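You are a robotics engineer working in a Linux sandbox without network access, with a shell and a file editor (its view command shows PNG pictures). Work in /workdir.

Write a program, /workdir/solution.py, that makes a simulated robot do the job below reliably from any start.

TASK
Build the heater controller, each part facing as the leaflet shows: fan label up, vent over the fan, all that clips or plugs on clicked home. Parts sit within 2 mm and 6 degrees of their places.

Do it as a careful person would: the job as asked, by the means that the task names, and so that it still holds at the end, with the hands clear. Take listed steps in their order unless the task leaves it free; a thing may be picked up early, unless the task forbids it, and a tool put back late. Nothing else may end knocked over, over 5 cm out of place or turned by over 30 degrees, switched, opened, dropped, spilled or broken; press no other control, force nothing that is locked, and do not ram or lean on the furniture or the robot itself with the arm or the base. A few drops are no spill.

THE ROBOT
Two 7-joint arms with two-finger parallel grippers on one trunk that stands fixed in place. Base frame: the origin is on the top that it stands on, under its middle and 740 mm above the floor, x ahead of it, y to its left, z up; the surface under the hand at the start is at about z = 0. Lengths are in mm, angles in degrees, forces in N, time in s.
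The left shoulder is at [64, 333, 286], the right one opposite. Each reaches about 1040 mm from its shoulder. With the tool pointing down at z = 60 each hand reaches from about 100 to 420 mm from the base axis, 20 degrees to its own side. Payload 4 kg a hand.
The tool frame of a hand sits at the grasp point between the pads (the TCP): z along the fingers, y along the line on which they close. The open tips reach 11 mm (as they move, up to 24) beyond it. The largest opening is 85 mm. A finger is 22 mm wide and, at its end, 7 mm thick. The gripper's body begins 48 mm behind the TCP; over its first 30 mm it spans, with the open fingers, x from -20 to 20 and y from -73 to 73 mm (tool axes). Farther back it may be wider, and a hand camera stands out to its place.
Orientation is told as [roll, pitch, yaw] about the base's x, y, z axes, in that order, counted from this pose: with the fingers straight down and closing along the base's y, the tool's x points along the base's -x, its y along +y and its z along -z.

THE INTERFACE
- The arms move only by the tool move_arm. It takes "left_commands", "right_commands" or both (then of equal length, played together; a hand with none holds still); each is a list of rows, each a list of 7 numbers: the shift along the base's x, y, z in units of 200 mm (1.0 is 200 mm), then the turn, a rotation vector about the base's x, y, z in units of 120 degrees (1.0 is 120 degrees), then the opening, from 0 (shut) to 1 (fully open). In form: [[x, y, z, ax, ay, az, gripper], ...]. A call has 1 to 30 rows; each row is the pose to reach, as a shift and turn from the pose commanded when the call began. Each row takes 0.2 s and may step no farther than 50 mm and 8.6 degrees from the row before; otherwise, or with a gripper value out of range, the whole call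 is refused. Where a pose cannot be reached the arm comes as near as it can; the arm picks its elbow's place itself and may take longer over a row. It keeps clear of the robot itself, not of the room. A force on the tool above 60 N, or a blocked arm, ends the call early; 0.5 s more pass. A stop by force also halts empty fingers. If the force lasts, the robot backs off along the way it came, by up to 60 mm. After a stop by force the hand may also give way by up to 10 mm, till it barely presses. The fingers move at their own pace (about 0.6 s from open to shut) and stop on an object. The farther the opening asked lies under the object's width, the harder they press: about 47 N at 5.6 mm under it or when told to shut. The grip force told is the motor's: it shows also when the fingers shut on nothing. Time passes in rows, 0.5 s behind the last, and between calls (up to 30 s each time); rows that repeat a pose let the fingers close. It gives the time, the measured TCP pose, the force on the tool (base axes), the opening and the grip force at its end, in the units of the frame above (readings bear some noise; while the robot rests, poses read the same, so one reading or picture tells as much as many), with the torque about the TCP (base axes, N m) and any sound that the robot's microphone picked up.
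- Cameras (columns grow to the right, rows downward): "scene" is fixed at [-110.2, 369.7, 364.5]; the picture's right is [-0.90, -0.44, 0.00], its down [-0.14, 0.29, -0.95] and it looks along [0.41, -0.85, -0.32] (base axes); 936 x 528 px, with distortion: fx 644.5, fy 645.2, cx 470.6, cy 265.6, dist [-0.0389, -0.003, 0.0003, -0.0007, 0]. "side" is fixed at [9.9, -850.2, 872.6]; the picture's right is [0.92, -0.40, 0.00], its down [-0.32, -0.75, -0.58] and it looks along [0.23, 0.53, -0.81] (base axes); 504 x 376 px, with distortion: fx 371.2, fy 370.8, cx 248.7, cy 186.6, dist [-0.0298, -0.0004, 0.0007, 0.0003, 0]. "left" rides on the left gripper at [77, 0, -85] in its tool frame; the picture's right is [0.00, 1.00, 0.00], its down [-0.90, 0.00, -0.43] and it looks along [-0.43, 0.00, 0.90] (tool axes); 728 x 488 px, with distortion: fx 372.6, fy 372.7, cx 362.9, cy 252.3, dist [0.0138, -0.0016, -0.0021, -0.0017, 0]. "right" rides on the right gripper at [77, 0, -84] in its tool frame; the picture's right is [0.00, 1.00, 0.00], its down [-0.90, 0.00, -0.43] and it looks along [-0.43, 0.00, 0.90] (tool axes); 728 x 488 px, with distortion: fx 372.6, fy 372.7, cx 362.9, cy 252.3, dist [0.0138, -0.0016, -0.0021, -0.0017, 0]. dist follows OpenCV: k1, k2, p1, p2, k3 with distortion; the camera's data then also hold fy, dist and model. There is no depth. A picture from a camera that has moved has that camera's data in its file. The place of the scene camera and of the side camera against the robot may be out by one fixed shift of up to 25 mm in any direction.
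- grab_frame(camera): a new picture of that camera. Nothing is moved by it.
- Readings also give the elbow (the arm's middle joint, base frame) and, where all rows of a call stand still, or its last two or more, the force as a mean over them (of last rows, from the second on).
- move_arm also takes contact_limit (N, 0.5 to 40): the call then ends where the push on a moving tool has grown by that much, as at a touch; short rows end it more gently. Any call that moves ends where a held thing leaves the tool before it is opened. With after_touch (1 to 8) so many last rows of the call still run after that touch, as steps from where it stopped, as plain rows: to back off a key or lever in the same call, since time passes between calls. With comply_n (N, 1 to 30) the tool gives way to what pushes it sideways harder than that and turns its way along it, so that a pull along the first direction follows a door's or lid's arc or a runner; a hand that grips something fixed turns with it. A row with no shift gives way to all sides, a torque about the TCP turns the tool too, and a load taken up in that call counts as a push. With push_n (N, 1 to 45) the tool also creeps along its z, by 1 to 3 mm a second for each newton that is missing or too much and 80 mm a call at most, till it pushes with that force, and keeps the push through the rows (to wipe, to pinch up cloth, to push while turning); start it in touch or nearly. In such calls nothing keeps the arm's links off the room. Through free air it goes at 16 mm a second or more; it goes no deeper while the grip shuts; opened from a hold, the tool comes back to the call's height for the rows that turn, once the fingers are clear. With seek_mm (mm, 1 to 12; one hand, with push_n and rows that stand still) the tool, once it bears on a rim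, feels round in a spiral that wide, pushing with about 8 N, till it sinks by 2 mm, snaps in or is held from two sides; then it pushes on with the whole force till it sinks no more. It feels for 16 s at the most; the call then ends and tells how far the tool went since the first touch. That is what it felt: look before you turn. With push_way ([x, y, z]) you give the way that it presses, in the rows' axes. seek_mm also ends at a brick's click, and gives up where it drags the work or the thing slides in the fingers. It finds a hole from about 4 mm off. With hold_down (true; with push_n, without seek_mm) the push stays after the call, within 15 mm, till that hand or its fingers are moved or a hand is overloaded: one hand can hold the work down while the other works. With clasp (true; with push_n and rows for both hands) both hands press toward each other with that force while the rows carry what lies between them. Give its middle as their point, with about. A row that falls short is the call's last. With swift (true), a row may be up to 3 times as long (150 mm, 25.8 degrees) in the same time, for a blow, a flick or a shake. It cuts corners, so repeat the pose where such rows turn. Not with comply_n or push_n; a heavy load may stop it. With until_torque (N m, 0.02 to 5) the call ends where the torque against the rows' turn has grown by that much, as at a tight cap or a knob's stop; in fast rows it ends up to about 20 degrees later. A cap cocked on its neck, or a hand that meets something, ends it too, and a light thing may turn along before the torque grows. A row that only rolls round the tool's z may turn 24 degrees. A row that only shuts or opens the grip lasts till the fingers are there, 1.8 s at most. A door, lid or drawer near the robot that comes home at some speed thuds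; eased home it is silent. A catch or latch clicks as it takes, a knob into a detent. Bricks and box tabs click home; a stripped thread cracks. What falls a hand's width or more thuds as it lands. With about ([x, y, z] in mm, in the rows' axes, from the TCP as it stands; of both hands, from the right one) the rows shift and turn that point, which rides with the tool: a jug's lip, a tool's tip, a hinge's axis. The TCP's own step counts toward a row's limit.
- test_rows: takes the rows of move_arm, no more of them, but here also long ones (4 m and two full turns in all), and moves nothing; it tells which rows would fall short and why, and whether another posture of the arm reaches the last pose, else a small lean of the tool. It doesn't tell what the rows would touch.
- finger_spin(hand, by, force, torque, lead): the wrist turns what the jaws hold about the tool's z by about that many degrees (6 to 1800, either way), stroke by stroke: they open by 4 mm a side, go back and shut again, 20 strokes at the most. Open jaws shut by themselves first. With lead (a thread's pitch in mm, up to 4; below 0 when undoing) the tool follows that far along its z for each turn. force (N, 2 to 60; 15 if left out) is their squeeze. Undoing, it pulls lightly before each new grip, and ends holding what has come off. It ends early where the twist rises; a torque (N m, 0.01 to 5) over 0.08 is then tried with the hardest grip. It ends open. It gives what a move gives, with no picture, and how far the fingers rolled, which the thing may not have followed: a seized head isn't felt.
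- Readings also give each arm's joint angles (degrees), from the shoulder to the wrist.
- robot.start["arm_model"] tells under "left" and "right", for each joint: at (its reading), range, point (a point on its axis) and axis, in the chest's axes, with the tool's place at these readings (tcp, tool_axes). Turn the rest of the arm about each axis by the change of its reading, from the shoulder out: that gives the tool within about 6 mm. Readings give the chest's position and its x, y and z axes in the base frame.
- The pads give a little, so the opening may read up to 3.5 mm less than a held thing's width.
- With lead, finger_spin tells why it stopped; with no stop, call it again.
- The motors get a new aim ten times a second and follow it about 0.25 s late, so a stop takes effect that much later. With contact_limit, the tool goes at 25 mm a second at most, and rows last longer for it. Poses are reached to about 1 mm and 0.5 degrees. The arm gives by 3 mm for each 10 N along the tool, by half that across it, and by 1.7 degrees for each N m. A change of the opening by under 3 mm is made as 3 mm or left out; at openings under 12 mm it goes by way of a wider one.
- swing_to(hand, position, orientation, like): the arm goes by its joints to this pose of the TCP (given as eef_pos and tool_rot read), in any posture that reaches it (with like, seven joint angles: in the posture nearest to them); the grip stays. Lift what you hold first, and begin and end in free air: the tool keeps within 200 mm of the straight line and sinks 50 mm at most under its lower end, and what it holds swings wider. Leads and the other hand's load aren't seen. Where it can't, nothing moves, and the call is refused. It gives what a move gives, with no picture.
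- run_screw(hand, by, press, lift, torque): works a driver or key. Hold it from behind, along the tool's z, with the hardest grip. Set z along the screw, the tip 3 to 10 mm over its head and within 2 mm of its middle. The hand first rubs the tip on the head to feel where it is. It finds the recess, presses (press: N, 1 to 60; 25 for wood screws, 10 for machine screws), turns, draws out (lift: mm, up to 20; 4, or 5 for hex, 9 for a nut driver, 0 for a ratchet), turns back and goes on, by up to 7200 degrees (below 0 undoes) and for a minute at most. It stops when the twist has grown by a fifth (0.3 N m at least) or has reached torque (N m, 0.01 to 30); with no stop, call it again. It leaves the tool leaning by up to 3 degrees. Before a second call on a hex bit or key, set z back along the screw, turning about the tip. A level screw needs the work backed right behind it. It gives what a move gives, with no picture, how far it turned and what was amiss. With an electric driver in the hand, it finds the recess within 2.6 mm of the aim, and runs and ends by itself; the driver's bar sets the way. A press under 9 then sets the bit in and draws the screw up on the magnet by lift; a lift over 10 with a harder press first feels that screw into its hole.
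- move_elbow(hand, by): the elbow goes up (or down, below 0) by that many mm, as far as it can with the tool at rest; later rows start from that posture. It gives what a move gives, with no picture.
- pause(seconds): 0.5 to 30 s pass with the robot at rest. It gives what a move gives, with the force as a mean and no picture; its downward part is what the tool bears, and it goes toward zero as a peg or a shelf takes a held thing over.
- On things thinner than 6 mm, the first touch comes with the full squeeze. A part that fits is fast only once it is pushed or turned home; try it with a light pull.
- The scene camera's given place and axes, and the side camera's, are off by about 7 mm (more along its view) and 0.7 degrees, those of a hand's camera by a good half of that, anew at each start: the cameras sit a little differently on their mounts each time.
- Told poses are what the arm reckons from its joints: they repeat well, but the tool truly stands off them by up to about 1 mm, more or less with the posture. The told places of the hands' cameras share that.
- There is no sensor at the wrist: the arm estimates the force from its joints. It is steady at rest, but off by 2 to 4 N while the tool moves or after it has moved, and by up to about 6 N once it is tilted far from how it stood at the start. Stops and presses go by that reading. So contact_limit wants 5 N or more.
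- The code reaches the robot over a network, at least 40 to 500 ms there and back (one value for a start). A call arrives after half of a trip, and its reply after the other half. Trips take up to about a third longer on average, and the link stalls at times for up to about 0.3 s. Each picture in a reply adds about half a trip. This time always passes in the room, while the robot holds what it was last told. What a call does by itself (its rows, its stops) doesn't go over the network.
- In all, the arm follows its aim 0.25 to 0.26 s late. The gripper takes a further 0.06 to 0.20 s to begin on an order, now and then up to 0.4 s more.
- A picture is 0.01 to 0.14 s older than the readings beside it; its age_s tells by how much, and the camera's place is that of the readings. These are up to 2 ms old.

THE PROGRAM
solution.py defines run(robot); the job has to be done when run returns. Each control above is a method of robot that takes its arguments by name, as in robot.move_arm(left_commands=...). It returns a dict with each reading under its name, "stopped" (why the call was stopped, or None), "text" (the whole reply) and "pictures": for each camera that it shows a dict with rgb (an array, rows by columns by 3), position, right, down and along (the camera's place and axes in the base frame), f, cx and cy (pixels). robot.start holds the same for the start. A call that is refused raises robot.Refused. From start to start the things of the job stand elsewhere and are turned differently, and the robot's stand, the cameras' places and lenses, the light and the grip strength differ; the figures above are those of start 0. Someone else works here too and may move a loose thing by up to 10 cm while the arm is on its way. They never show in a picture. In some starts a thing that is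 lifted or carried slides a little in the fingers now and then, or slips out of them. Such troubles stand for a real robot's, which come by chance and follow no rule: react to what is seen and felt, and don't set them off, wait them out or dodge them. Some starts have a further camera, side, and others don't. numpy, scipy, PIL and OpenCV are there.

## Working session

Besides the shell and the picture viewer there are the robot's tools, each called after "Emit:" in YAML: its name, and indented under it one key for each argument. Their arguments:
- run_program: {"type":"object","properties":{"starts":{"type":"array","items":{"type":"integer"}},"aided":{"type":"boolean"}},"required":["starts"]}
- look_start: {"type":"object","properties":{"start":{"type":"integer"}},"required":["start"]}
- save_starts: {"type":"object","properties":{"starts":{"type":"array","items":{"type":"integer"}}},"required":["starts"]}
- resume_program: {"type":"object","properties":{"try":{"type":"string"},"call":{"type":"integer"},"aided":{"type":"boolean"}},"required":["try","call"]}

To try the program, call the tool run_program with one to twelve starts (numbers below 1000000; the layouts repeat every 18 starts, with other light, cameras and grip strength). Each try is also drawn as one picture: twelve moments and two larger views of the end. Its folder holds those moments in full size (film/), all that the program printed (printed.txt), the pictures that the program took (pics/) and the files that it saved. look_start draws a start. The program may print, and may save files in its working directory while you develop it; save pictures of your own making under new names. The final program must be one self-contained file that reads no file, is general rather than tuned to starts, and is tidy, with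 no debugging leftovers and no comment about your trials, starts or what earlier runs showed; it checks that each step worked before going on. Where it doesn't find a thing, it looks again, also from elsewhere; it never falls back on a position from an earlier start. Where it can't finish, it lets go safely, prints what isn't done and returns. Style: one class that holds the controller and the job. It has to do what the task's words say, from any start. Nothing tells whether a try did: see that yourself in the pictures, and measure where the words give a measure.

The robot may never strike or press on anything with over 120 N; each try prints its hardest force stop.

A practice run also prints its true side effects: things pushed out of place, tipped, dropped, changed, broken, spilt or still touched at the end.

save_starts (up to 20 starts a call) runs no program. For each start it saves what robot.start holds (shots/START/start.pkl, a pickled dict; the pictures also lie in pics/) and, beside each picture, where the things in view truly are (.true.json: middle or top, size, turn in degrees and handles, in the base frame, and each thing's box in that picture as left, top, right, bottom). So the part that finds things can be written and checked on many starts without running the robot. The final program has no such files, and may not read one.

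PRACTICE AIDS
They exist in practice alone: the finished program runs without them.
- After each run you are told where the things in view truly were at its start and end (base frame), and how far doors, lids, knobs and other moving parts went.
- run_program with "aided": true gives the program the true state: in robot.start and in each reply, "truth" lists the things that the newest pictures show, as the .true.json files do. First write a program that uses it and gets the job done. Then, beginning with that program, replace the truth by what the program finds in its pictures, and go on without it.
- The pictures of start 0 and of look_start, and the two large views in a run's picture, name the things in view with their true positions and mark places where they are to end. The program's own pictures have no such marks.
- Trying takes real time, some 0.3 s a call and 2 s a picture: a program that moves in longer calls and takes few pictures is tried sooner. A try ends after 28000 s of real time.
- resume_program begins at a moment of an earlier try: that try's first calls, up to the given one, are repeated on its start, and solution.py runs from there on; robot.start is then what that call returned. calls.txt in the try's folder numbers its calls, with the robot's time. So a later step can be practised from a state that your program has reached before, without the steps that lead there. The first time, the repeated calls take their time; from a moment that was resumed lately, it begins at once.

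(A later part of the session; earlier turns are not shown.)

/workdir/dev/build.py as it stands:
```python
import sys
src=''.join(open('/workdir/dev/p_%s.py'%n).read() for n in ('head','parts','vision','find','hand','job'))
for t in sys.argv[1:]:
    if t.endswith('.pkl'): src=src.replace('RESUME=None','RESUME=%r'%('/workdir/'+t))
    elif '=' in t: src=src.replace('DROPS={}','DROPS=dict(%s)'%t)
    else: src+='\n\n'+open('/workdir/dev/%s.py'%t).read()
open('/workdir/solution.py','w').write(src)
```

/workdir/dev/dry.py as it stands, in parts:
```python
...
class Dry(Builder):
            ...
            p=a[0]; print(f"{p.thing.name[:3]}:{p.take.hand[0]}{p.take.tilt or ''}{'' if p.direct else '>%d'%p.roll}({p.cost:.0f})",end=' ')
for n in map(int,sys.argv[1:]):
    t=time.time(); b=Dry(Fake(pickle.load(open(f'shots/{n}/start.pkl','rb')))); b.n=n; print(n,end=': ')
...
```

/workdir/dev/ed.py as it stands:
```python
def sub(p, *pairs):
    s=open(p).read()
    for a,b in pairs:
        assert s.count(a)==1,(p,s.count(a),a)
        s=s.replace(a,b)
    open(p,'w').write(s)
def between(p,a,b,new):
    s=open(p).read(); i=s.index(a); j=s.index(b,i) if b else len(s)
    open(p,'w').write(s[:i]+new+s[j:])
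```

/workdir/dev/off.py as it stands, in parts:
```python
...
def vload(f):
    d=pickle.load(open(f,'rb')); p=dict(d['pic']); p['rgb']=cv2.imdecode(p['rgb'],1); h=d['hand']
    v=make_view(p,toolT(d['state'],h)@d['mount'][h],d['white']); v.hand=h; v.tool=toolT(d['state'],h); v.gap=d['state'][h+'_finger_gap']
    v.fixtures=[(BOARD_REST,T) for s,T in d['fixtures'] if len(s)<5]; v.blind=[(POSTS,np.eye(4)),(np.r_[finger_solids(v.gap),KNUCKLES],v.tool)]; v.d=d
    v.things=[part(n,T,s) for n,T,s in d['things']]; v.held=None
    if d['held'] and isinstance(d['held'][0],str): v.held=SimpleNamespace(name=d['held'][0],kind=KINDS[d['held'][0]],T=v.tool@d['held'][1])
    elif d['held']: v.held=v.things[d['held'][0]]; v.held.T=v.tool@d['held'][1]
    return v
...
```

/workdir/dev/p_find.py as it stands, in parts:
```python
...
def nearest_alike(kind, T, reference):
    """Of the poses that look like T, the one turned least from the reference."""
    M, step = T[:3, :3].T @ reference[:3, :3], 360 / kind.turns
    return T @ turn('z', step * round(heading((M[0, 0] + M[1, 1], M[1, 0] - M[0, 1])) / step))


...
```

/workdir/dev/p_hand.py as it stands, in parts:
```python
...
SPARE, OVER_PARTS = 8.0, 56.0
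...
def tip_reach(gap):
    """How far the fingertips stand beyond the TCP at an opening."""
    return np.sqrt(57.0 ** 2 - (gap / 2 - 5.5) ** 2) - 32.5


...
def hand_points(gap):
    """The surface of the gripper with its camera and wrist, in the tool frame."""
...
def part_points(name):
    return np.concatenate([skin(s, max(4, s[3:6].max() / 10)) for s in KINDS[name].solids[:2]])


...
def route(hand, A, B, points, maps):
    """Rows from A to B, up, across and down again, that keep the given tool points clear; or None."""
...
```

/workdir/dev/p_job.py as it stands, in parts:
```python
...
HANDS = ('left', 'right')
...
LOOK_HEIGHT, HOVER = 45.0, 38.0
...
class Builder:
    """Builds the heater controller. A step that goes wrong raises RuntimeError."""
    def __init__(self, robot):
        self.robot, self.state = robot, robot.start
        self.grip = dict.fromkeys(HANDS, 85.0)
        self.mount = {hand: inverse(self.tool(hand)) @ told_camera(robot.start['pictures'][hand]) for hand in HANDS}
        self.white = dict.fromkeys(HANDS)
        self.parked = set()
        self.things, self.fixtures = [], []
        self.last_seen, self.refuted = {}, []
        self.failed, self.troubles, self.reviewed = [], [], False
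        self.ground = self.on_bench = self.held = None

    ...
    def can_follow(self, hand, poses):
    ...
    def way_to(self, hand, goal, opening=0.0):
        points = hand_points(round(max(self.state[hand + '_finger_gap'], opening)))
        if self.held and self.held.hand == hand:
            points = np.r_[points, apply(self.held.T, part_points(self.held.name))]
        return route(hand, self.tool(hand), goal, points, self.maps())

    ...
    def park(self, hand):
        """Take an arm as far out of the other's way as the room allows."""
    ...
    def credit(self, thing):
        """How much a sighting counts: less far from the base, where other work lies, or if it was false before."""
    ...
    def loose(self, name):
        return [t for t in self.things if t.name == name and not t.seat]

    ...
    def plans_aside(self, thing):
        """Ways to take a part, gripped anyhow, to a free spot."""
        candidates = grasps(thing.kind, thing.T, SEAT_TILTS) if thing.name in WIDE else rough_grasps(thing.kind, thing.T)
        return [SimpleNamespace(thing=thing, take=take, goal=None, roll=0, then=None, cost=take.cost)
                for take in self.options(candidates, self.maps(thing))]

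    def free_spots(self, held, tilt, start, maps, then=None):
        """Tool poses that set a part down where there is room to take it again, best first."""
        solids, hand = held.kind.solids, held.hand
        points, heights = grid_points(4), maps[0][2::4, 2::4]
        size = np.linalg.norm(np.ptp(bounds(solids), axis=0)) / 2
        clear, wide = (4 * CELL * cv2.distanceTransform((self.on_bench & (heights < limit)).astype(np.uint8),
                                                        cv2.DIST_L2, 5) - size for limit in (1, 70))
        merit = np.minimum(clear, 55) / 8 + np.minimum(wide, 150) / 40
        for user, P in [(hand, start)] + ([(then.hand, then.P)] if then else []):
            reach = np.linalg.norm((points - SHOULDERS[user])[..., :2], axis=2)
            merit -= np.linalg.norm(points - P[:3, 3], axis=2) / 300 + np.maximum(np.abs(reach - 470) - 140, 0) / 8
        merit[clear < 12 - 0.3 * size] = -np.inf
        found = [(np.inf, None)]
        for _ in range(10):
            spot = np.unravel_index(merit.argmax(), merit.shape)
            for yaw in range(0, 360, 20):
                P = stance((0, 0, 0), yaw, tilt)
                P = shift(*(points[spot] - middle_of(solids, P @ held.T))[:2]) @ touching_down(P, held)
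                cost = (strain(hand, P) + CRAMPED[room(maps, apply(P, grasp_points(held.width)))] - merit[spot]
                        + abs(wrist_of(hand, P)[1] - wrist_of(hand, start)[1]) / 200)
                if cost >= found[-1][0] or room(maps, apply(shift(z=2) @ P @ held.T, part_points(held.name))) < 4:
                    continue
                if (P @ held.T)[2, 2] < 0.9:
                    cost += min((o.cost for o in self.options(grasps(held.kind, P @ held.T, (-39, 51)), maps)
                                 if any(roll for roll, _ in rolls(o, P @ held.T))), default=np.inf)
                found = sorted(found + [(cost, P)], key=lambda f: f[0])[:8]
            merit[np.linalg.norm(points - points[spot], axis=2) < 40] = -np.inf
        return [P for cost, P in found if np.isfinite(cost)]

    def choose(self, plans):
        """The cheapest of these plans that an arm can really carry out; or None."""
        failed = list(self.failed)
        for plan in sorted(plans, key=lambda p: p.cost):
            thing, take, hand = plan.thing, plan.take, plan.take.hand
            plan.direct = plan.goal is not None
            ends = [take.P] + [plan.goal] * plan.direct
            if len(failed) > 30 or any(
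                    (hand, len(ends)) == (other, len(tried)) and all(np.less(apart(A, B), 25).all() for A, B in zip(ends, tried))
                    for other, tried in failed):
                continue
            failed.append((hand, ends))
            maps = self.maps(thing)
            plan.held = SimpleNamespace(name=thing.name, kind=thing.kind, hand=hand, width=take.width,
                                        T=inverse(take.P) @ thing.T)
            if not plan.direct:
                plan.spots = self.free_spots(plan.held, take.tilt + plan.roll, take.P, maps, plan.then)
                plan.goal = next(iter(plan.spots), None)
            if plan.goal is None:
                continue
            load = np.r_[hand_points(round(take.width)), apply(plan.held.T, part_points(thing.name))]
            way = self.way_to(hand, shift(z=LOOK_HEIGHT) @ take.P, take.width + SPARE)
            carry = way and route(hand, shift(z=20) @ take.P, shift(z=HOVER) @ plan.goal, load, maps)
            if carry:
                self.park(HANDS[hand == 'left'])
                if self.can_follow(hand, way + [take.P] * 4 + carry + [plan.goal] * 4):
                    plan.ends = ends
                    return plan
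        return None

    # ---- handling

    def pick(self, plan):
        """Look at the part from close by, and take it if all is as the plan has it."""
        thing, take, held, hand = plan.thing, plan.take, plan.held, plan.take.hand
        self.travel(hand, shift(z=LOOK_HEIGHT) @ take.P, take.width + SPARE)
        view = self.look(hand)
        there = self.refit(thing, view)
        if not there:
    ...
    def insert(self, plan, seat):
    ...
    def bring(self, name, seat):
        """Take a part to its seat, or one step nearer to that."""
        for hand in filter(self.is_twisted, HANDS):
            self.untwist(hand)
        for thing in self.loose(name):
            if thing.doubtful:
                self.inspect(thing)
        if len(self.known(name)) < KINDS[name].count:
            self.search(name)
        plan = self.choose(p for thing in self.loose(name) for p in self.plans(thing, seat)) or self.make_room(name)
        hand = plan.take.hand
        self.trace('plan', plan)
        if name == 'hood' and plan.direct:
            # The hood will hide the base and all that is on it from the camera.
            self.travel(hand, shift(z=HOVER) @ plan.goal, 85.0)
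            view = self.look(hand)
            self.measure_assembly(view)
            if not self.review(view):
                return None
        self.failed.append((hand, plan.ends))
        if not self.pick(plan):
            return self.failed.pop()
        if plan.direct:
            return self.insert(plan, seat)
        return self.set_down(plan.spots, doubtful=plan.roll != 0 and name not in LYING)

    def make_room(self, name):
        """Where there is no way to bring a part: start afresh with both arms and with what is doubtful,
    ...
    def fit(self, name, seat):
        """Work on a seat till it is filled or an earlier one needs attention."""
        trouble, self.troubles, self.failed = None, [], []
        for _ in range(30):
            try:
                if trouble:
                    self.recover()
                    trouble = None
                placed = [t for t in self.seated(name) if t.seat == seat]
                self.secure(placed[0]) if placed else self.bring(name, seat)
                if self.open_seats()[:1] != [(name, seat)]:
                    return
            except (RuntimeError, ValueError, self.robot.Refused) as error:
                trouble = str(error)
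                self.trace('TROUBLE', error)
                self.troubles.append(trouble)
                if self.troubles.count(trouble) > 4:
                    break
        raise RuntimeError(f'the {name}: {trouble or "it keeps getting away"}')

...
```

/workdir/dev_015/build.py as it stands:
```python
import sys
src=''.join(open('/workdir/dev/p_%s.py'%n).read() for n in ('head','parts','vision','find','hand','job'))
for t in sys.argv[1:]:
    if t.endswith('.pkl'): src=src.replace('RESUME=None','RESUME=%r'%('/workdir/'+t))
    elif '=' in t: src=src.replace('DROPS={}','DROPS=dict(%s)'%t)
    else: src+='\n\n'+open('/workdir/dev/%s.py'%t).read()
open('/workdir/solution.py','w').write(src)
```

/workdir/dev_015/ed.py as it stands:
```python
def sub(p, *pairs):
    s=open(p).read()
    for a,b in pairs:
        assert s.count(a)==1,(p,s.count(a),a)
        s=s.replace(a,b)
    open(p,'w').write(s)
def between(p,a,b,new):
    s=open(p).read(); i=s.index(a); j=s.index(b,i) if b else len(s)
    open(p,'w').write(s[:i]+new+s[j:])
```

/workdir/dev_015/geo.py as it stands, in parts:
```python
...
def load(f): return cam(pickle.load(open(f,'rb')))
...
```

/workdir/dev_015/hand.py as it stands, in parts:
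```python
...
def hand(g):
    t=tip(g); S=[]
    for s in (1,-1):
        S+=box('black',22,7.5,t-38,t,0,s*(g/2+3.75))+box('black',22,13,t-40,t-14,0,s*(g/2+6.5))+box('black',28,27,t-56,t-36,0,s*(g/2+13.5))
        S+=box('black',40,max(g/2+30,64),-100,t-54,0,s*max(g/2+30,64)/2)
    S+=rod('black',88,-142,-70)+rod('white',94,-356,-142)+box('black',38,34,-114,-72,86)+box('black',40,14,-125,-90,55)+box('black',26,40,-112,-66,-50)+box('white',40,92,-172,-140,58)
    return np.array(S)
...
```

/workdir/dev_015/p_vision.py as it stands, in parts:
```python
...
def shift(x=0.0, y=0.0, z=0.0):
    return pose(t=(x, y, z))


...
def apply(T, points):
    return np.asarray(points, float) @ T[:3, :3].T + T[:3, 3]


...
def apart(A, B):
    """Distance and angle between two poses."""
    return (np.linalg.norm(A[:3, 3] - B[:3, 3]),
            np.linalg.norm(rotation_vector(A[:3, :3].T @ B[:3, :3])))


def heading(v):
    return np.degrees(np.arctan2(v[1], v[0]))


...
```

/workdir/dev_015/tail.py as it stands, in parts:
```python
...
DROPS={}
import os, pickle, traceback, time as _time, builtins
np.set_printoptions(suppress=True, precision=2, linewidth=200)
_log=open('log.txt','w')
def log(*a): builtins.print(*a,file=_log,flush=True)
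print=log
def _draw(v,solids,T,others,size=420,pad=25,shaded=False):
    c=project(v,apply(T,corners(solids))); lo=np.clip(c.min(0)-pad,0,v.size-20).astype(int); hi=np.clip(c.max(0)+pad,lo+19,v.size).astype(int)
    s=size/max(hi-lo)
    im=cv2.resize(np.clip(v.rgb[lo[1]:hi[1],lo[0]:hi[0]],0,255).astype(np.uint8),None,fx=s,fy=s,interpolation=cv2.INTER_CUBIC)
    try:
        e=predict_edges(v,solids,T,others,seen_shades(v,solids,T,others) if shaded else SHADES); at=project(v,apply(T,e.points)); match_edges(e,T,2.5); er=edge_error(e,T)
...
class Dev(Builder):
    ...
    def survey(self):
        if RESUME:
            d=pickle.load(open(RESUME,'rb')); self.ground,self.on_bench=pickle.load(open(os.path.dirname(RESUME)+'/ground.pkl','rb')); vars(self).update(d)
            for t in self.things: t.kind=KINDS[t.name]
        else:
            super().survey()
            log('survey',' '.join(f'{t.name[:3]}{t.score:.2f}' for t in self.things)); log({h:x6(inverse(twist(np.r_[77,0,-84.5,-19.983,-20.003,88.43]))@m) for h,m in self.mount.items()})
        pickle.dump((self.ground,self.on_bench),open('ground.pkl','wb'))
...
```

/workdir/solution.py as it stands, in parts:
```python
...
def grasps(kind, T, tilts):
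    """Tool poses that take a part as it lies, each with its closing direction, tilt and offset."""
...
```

View /tmp/a.png

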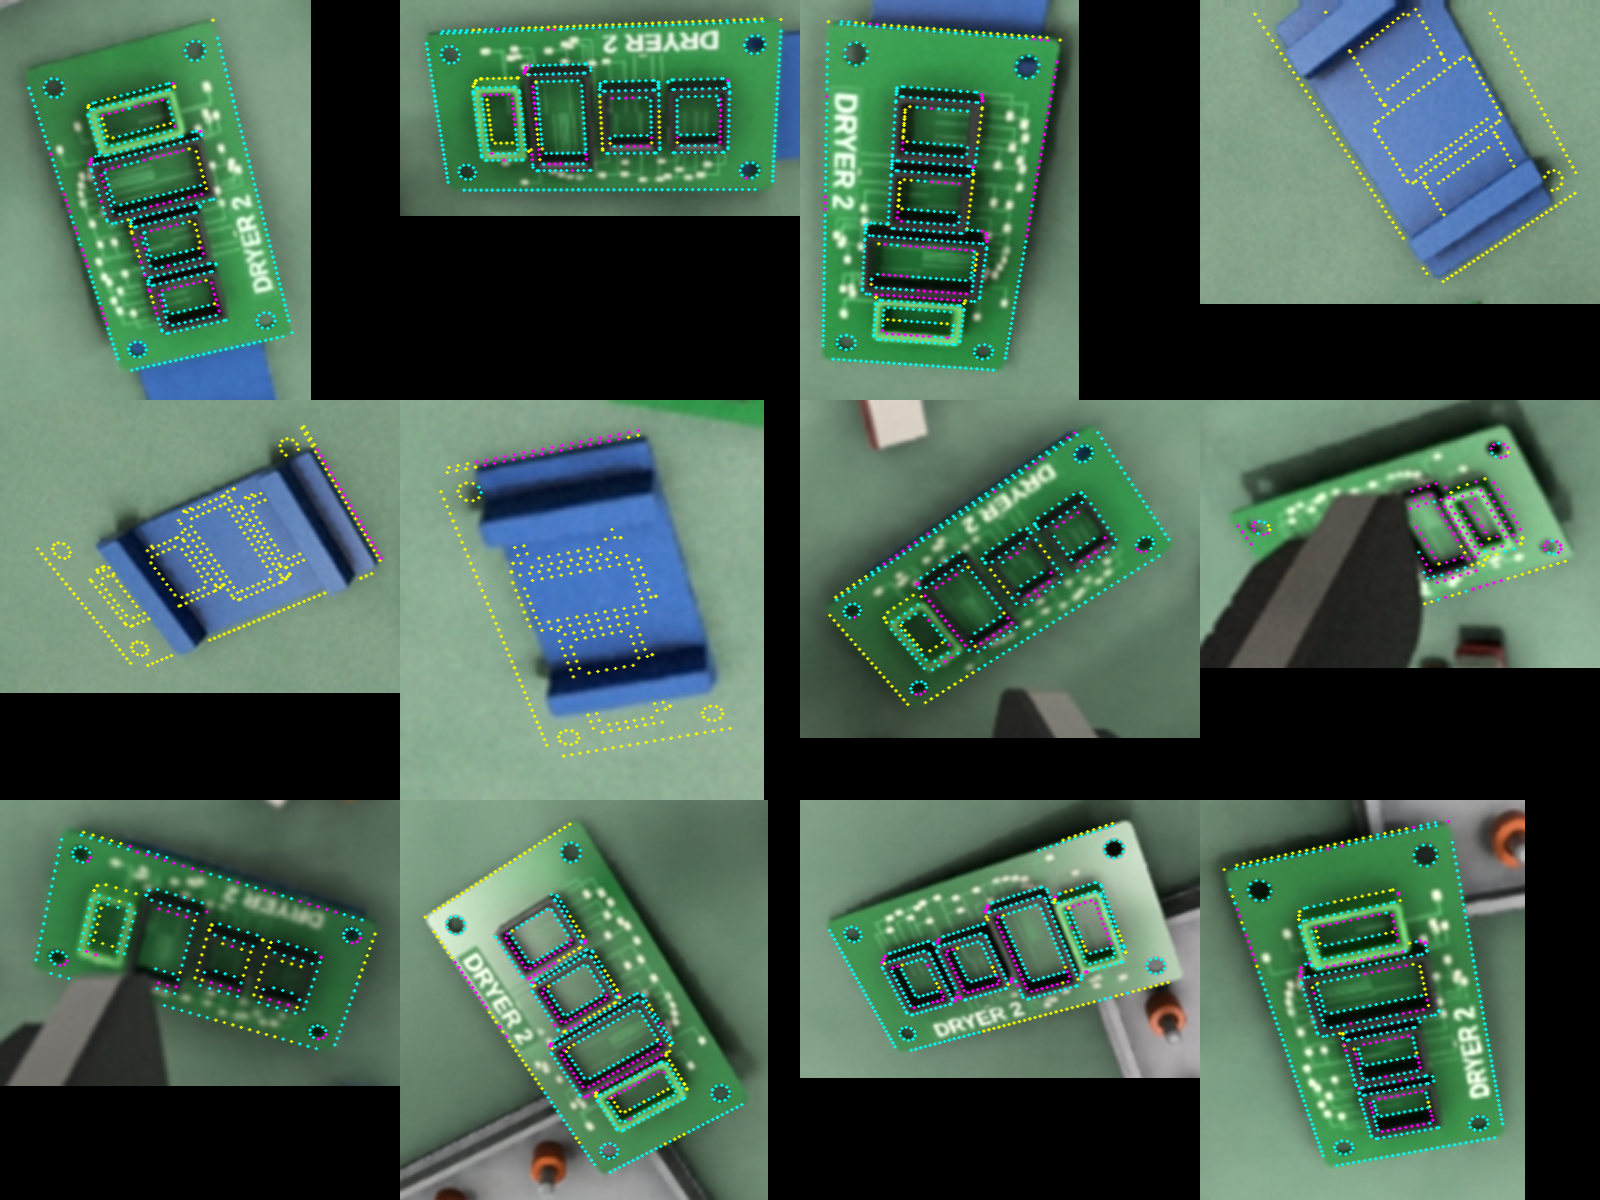

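```bash
cd /workdir && ls /tmp/world*.pkl | head -3; timeout 500 python3 dev/dry.py 0 3 8 2>&1 | cut -c1-700; cat > dev/e9.py <<'E'
exec(open('dev/off.py').read()); exec(open('dev/p_job.py').read())
v=vload('runs/015_start13/v040.pkl')
b=Builder.__new__(Builder); b.things=v.things; b.fixtures=[]; b.ground,b.on_bench=pickle.load(open('runs/015_start13/ground.pkl','rb'))
for th in b.loose('spacer')+b.loose('radio')+b.loose('relay')+b.loose('knob')+b.loose('board'):
    t=time.time(); P=b.plans_aside(th); print(th.name,th.T[:3,3].round(),th.T[2,:3],len(P),round(time.time()-t,1),[(p.take.hand[0],p.take.tilt,p.take.offset,p.take.width,round(p.cost,1),round(float(apply(p.take.P,[0,0,tip_reach(p.take.width)])[2]),1)) for p in P[:4]])
E
python3 dev/e9.py
```

```text
/tmp/world0.pkl
/tmp/world1.pkl
/tmp/world10.pkl
0: [l90] spa:r(1) [r-90] spa:l(1) spa:l18(4) spa:l18(4) [l90] boa:r(1) cli:r(0) [r-90] cli:l(1) [l90] cli:r(1) cli:r-32(6) [r-90] rel:r>0(11) rel:r-39>90(7) rel:r(0) [r-90] rel:l18>0(12) rel:l>0(11) rel:l>0(11) [l90] rel:r>0(12) [r-90] rel:r-32>0(13) [r-90] rel:l32>0(13) rel:l-25>0(12) [l90] rel:r-6>0(13) rel:r-45>90(8) rel:r(2) rad:r(1) plu:r-45>90(8) plu:r(1) fan:r(0) sen:r-18(3) pow:r(1) hoo:r(0) dis:r(0) kno:r-6(1) kno:r-12(2)  sim 598 real 18
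3: [l90] spa:r(1) spa:r(1) [r-90] spa:l-12(3) spa:l-6(2) boa:l-6(2) cli:l(1) cli:l(0) [l90] cli:r(1) cli:r(1) [r-90] rel:l-45>90(8) rel:l(0) rel:l>0(11) rel:l-45>90(8) rel:l(2) rad:l-6(4) [l90] plu:r-39>90(8) plu:r(1) fan:r(0) sen:r(0) [r-90] pow:l-12(5) [l90] hoo:r(1) dis:r(0) kno:r(0) kno:r-6(1)  sim 486 real 19
8: [l90] [r25] spa:l(1) spa:l(1) spa:l(1) [l90] spa:r12(4) boa:r(0) [r25] cli:l(1) cli:l(1) cli:l(1) cli:l(0) rel:l-45>90(7) rel:l(0) rel:l-39>90(8) rel:l6(2) [l90] rad:r(2) plu:r45>-90(8) [r25] plu:l-18(6) [l90] fan:r(1) sen:r(0) pow:r(0) hoo:r(1) [r25] dis:l(1) [l90] kno:r(1) kno:r(0)  sim 419 real 18
spacer [ 263. -206.    6.] [ 1.  0. -0.] 36 0.0 [('l', 0, -8, np.float64(10.100000000000001), np.float64(1.2), 1.4), ('l', 0, -8, np.float64(10.100000000000001), np.float64(1.2), 7.5), ('l', 0, 8, np.float64(10.100000000000001), np.float64(1.2), 1.4), ('l', 0, 8, np.float64(10.100000000000001), np.float64(1.2), 7.5)]
radio [ 267. -229.    0.] [0. 0. 1.] 100 0.1 [('l', 0, 0, np.float64(34.0), np.float64(0.3), 2.5), ('l', 0, 0, np.float64(34.0), np.float64(0.3), 12.5), ('l', -15, 0, np.float64(34.0), np.float64(0.4), 12.5), ('l', 0, 0, np.float64(34.0), np.float64(0.6), 2.5)]
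relay [ 207. -243.    8.] [1. 0. 0.] 93 0.0 [('l', 0, 0, np.float64(22.0), np.float64(0.0), 2.0), ('l', 0, 0, np.float64(22.0), np.float64(0.0), 11.5), ('l', 0, 0, np.float64(19.0), np.float64(0.1), 2.0), ('l', 0, 0, np.float64(19.0), np.float64(0.1), 11.5)]
relay [ 405. -182.    8.] [1. 0. 0.] 222 0.0 [('l', 0, 0, np.float64(19.0), np.float64(0.0), 11.5), ('r', 0, 0, np.float64(19.0), np.float64(0.1), 11.5), ('r', 0, 0, np.float64(19.0), np.float64(0.1), 11.5), ('l', 0, 0, np.float64(22.0), np.float64(0.1), 2.0)]
knob [ 394. -318.    0.] [0. 0. 1.] 436 0.1 [('r', 0, 0, np.float64(20.0), np.float64(0.0), 9.5), ('r', 0, 0, np.float64(20.0), np.float64(0.0), 1.4), ('r', 0, 0, np.float64(20.0), np.float64(0.0), 9.6), ('r', 0, 0, np.float64(20.0), np.float64(0.0), 1.4)]
knob [ 241. -171.    0.] [0. 0. 1.] 522 0.1 [('l', 0, 0, np.float64(20.0), np.float64(0.0), 1.4), ('l', 0, 0, np.float64(20.0), np.float64(0.0), 9.6), ('l', 0, 0, np.float64(20.0), np.float64(0.0), 1.4), ('l', 0, 0, np.float64(20.0), np.float64(0.0), 9.6)]
board [ 342. -231.   13.] [0. 0. 1.] 38 0.0 [('l', 0, 0, 33.1, np.float64(0.0), 16.5), ('r', 0, 0, 33.1, np.float64(0.1), 16.5), ('r', 0, 0, 33.1, np.float64(0.1), 16.5), ('l', -6, 0, 33.1, np.float64(0.2), 17.5)]
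```

```bash
cd /workdir && python3 - <<'E'
s=open('dev/dry.py').read()
s=s.replace("for n in map(int,sys.argv[1:]):","""import os
if os.environ.get('DBG'):
    def choose(s,plans):
        plans=sorted(plans,key=lambda p:p.cost); r=Builder.choose(s,plans)
        if r and r.thing.name==os.environ['DBG']:
            print('\\n  at',r.thing.T[:3,3].round(),'axis',round(heading(r.thing.T[:3,2])),'up',r.thing.T[2,:3].round(),'rank',[p is r for p in plans].index(True),'flips',[(p.take.hand[0],p.take.direction,p.take.tilt,round(p.cost,1),len(getattr(p,'spots',[0]*99))) for p in plans if getattr(p,'roll',0)][:6],'->',(r.goal@r.held.T)[:3,3].round(),round(heading((r.goal@r.held.T)[:3,2])),end=' ')
        return r
    Dry.choose=choose
for n in map(int,sys.argv[1:]):""")
open('dev/dry.py','w').write(s)
E
DBG=relay timeout 500 python3 dev/dry.py 0 2>&1 | cut -c1-330 | sed 's/np.float64//g'
```

```text
0: [l90] spa:r(1) [r-90] spa:l(1) spa:l18(4) spa:l18(4) [l90] boa:r(1) cli:r(0) [r-90] cli:l(1) [l90] cli:r(1) cli:r-32(6) [r-90] 
  at [ 402. -406.    8.] axis 45 up [1. 0. 0.] rank 1 flips [] -> [282. -95.   8.] 40 rel:r>0(11) 
  at [282. -95.   8.] axis 40 up [ 1. -0.  0.] rank 0 flips [('r', 90, -39, (7.1), 8), ('l', 90, -39, (7.7), 99), ('l', 270, 45, (8.0), 99), ('l', 270, 51, (8.0), 99), ('l', 270, 57, (8.0), 99)] -> [290. -88.   0.] 21 rel:r-39>90(7) 
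  at [290. -88.   0.] axis 21 up [ 0. -0.  1.] rank 0 flips [] -> [ 325. -335.   17.] 33 rel:r(0) [r-90] 
  at [ 200. -313.    8.] axis -148 up [1. 0. 0.] rank 4 flips [] -> [290. -78.   8.] -120 rel:l18>0(12) 
  at [290. -78.   8.] axis -120 up [ 1. -0. -0.] rank 1 flips [('l', 90, -39, (8.0), 8)] -> [290. -78.   8.] -120 rel:l>0(11) 
  at [290. -78.   8.] axis -120 up [ 1. -0.  0.] rank 3 flips [('l', 90, -39, (8.0), 8)] -> [290. -78.   8.] -120 rel:l>0(11) [l90] 
  at [290. -78.   8.] axis -120 up [ 1. -0.  0.] rank 17 flips [('l', 90, -39, (8.0), 8)] -> [290. -78.   8.] -120 rel:r>0(12) [r-90] 
  at [290. -78.   8.] axis -120 up [1. 0. 0.] rank 59 flips [('l', 90, -39, (8.5), 8)] -> [296. -78.   8.] -120 rel:r-32>0(13) [r-90] 
  at [296. -78.   8.] axis -120 up [1. 0. 0.] rank 69 flips [('l', 90, -39, (8.5), 8), ('l', 90, -45, (11.5), 99), ('l', 270, 45, (12.2), 8)] -> [296. -78.   8.] -120 rel:l32>0(13) 
  at [296. -78.   8.] axis -120 up [1. 0. 0.] rank 57 flips [('l', 90, -39, (8.0), 8), ('l', 90, -45, (11.0), 99), ('l', 270, 45, (11.7), 8)] -> [296. -78.   8.] -120 rel:l-25>0(12) [l90] 
  at [296. -78.   8.] axis -120 up [1. 0. 0.] rank 80 flips [('l', 90, -39, (8.0), 8), ('l', 90, -45, (11.0), 99), ('l', 270, 45, (11.7), 8)] -> [288. -77.   8.] -80 rel:r-6>0(13) 
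  at [288. -77.   8.] axis -80 up [1. 0. 0.] rank 0 flips [('r', 90, -45, (8.1), 8), ('r', 270, 51, (8.4), 99), ('r', 270, 57, (8.4), 99), ('r', 270, 45, (8.4), 99), ('r', 90, -39, (8.5), 99), ('l', 90, -39, (8.6), 99)] -> [290. -88.   0.] -126 rel:r-45>90(8) 
  at [290. -88.   0.] axis -126 up [0. 0. 1.] rank 0 flips [] -> [ 325. -355.   17.] -15 rel:r(2) rad:r(1) plu:r-45>90(8) plu:r(1) fan:r(0) sen:r-18(3) pow:r(1) hoo:r(0) dis:r(0) kno:r-6(1) kno:r-12(2)  sim 598 real 20
```

```bash
cd /workdir && python3 - <<'E'
exec(open('dev/ed.py').read())
J='dev/p_job.py'
between(J,"            if not plan.direct:\n                plan.spots","    # ---- handling","""            way = self.way_to(hand, shift(z=LOOK_HEIGHT) @ take.P, take.width + SPARE)
            if not way:
                continue
            goals = [plan.goal] if plan.direct else self.free_spots(plan.held, take.tilt + plan.roll, take.P, maps, plan.then)
            load = np.r_[hand_points(round(take.width)), apply(plan.held.T, part_points(thing.name))]
            for k, goal in enumerate(goals[:5]):
                carry = route(hand, shift(z=20) @ take.P, shift(z=HOVER) @ goal, load, maps)
                if carry:
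                    self.park(HANDS[hand == 'left'])
                    if self.can_follow(hand, way + [take.P] * 4 + carry + [goal] * 4):
                        plan.ends, plan.goal, plan.spots = ends, goal, goals[k:]
                        return plan
        return None

""")
sub(J,
("""                if (P @ held.T)[2, 2] < 0.9:
""","""                if any(apart(U, P @ held.T)[0] < 50 and apart(nearest_alike(held.kind, U, P @ held.T), P @ held.T)[1] < 35
                       for U in self.dead_ends + ([start @ held.T] if then else [])):
                    continue
                if (P @ held.T)[2, 2] < 0.9:
"""),
("self.failed, self.troubles, self.reviewed = [], [], False","self.failed, self.dead_ends, self.troubles, self.reviewed = [], [], [], False"),
("trouble, self.troubles, self.failed = None, [], []","trouble, self.troubles, self.failed, self.dead_ends = None, [], [], []"),
("""            return self.insert(plan, seat)
""","""            return self.insert(plan, seat)
        if not plan.roll:
            self.dead_ends.append(plan.thing.T)
"""),
)
E
DBG=relay timeout 500 python3 dev/dry.py 0 2>&1 | cut -c1-330 | sed 's/np.float64//g';  timeout 500 python3 dev/dry.py 1 3 4 6 8 10 12 14 2>&1 | sed 's/\[[lr]-\?[0-9]*\] //g' | cut -c1-420
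```

```text
0: [l90] spa:r(1) [r-90] spa:l(1) spa:l18(4) spa:l18(4) [l90] boa:r(1) cli:r(0) [r-90] cli:l(1) [l90] cli:r(1) cli:r-32(6) [r-90] 
  at [ 402. -406.    8.] axis 45 up [1. 0. 0.] rank 1 flips [] -> [282. -95.   8.] 40 rel:r>0(11) 
  at [282. -95.   8.] axis 40 up [ 1. -0.  0.] rank 0 flips [('r', 90, -39, (7.1), 8), ('l', 90, -39, (7.7), 99), ('l', 270, 45, (8.0), 99), ('l', 270, 51, (8.0), 99), ('l', 270, 57, (8.0), 99)] -> [290. -88.   0.] 21 rel:r-39>90(7) 
  at [290. -88.   0.] axis 21 up [ 0. -0.  1.] rank 0 flips [] -> [ 325. -335.   17.] 33 rel:r(0) [r-90] 
  at [ 200. -313.    8.] axis -148 up [1. 0. 0.] rank 4 flips [] -> [290. -78.   8.] -120 rel:l18>0(12) 
  at [290. -78.   8.] axis -120 up [ 1. -0. -0.] rank 1 flips [('l', 90, -39, (8.0), 99)] -> [282. -77.   8.] -80 rel:l>0(11) 
  at [282. -77.   8.] axis -80 up [ 1. -0.  0.] rank 0 flips [('l', 90, -39, (8.0), 8), ('r', 270, 51, (8.9), 99), ('r', 270, 57, (8.9), 99), ('r', 90, -45, (9.1), 99), ('r', 270, 45, (9.4), 99), ('r', 90, -39, (9.5), 99)] -> [290. -88.   0.] 125 rel:l-39>90(8) [l90] 
  at [290. -88.   0.] axis 89 up [0. 0. 1.] rank 0 flips [] -> [ 325. -355.   17.] -19 rel:r(2) rad:r(1) plu:r-45>90(8) plu:r(1) fan:r(0) sen:r-18(3) pow:r(1) hoo:r(0) dis:r(0) kno:r-6(1) kno:r-12(2)  sim 486 real 14
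1: spa:r(1) spa:r(2) spa:r-6(2) spa:r-18(4) boa:r-6(2) cli:r(0) cli:r(1) cli:r-12(3) cli:r-12(3) rel:r-45>90(7) rel:r(0) rel:r18>0(12) rel:r-39>90(8) rel:r(2) rad:r-25(5) plu:l-45>90(9) plu:r12(4) fan:r-12(3) sen:r-18(3) pow:r-25(5) hoo:r-6(1) dis:r-6(2) kno:r(1) kno:r-18(4)  sim 411 real 14
3: spa:r(1) spa:r(1) spa:l-12(3) spa:l-6(2) boa:l-6(2) cli:l(1) cli:l(0) cli:r(1) cli:r(1) rel:l-45>90(8) rel:l(0) rel:l>0(11) rel:l-45>90(8) rel:l(2) rad:l-6(4) plu:r-39>90(8) plu:r(1) fan:r(0) sen:r(0) pow:l-12(5) hoo:r(1) dis:r(0) kno:r(0) kno:r-6(1)  sim 486 real 19
4: spa:l(1) spa:l(1) spa:l(1) spa:l-6(2) boa:l(0) cli:l(1) cli:l(0) cli:l(1) cli:l(1) rel:l-45>90(7) rel:l(0) rel:r-45>90(10) rel:r(2) rad:r(3) plu:l-25>0(13) plu:l-39>90(8) plu:l(2) fan:r-32(6) sen:r-6(1) pow:l6(3) hoo:r(1) dis:r(1) kno:r(0) kno:r-6(1)  sim 446 real 15
6: spa:r(1) spa:l6(2) spa:r-18(4) spa:r-32(6) boa:r(0) cli:r(1) cli:r-6(2) cli:r(1) cli:r-6(2) rel:r57>-90(9) rel:r(1) rel:r>0(11) rel:r-39>90(8) rel:r(1) rad:r-6(3) plu:r-39>90(8) plu:r(2) fan:r(0) sen:r(0) pow:r(0) hoo:r(0) dis:r(1) kno:r6(2) kno:r-25(5)  sim 432 real 13
8: spa:l(1) spa:l(1) spa:l(1) spa:r12(4) boa:r(0) cli:l(1) cli:l(1) cli:l(1) cli:l(0) rel:l-45>90(7) rel:l(0) rel:l-39>90(8) rel:l6(2) rad:r(2) plu:r45>-90(8) plu:l-18(6) fan:r(1) sen:r(0) pow:r(0) hoo:r(1) dis:l(1) kno:r(1) kno:r(0)  sim 419 real 18
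10: spa:r-6(3) spa:r-12(3) spa:l(1) spa:l6(2) boa:r(1) cli:r-6(2) cli:r(0) cli:l(1) cli:l18(4) rel:l45>-90(7) rel:r(1) rel:r-45>90(8) rel:r(1) rad:r51>0(8) rad:r(1) plu:r45>-90(8) plu:r(2) fan:r-32(6) sen:r(0) pow:r(0) hoo:r(1) dis:r(1) kno:r(1) kno:r-18(3)  sim 464 real 14
12: spa:r(0) spa:r(1) spa:r(1) spa:l(1) boa:r(1) cli:r(0) cli:r(1) cli:r(1) cli:r12(3) rel:r-39>90(7) rel:r(0) rel:r>0(11) rel:r-45>90(8) rel:r(1) rad:r(1) plu:l-39>90(9) plu:l(2) fan:l6(2) sen:l(1) pow:l-18>0(7) pow:r-12(3) hoo:r(1) dis:r(0) kno:r(0) kno:r-12(4)  sim 424 real 17
14: spa:r(1) spa:l6(3) spa:r-18(4) spa:r-25(5) boa:r(0) cli:r(1) cli:r-6(2) cli:r(1) cli:r-18(4) rel:l-45>90(8) rel:r(1) rel:r6>0(11) rel:r-39>90(8) rel:r(1) rad:l-12>0(8) rad:r(2) plu:l45>-90(9) plu:r(2) fan:r(0) sen:r(0) pow:r(3) hoo:r(1) dis:r(0) kno:r-6(1) kno:r(0)  sim 504 real 12
```

```bash
cd /workdir && sed -i 's/^LIMIT=.*/LIMIT=4800/' dev/tail.py && python3 - <<'E'
exec(open('dev/ed.py').read())
sub('dev/tail.py',("log('survey',' '.join(f'{t.name[:3]}{t.score:.2f}' for t in self.things))","log('survey',' '.join(f'{t.name[:3]}{t.score:.2f}'+'?'*int(t.doubtful) for t in self.things))"))
E
python3 dev/build.py tail && python3 -c "
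import ast;ast.parse(open('solution.py').read())" && python3 -m pyflakes solution.py 2>&1 | head
```

```text
python3.13: No module named pyflakes
```

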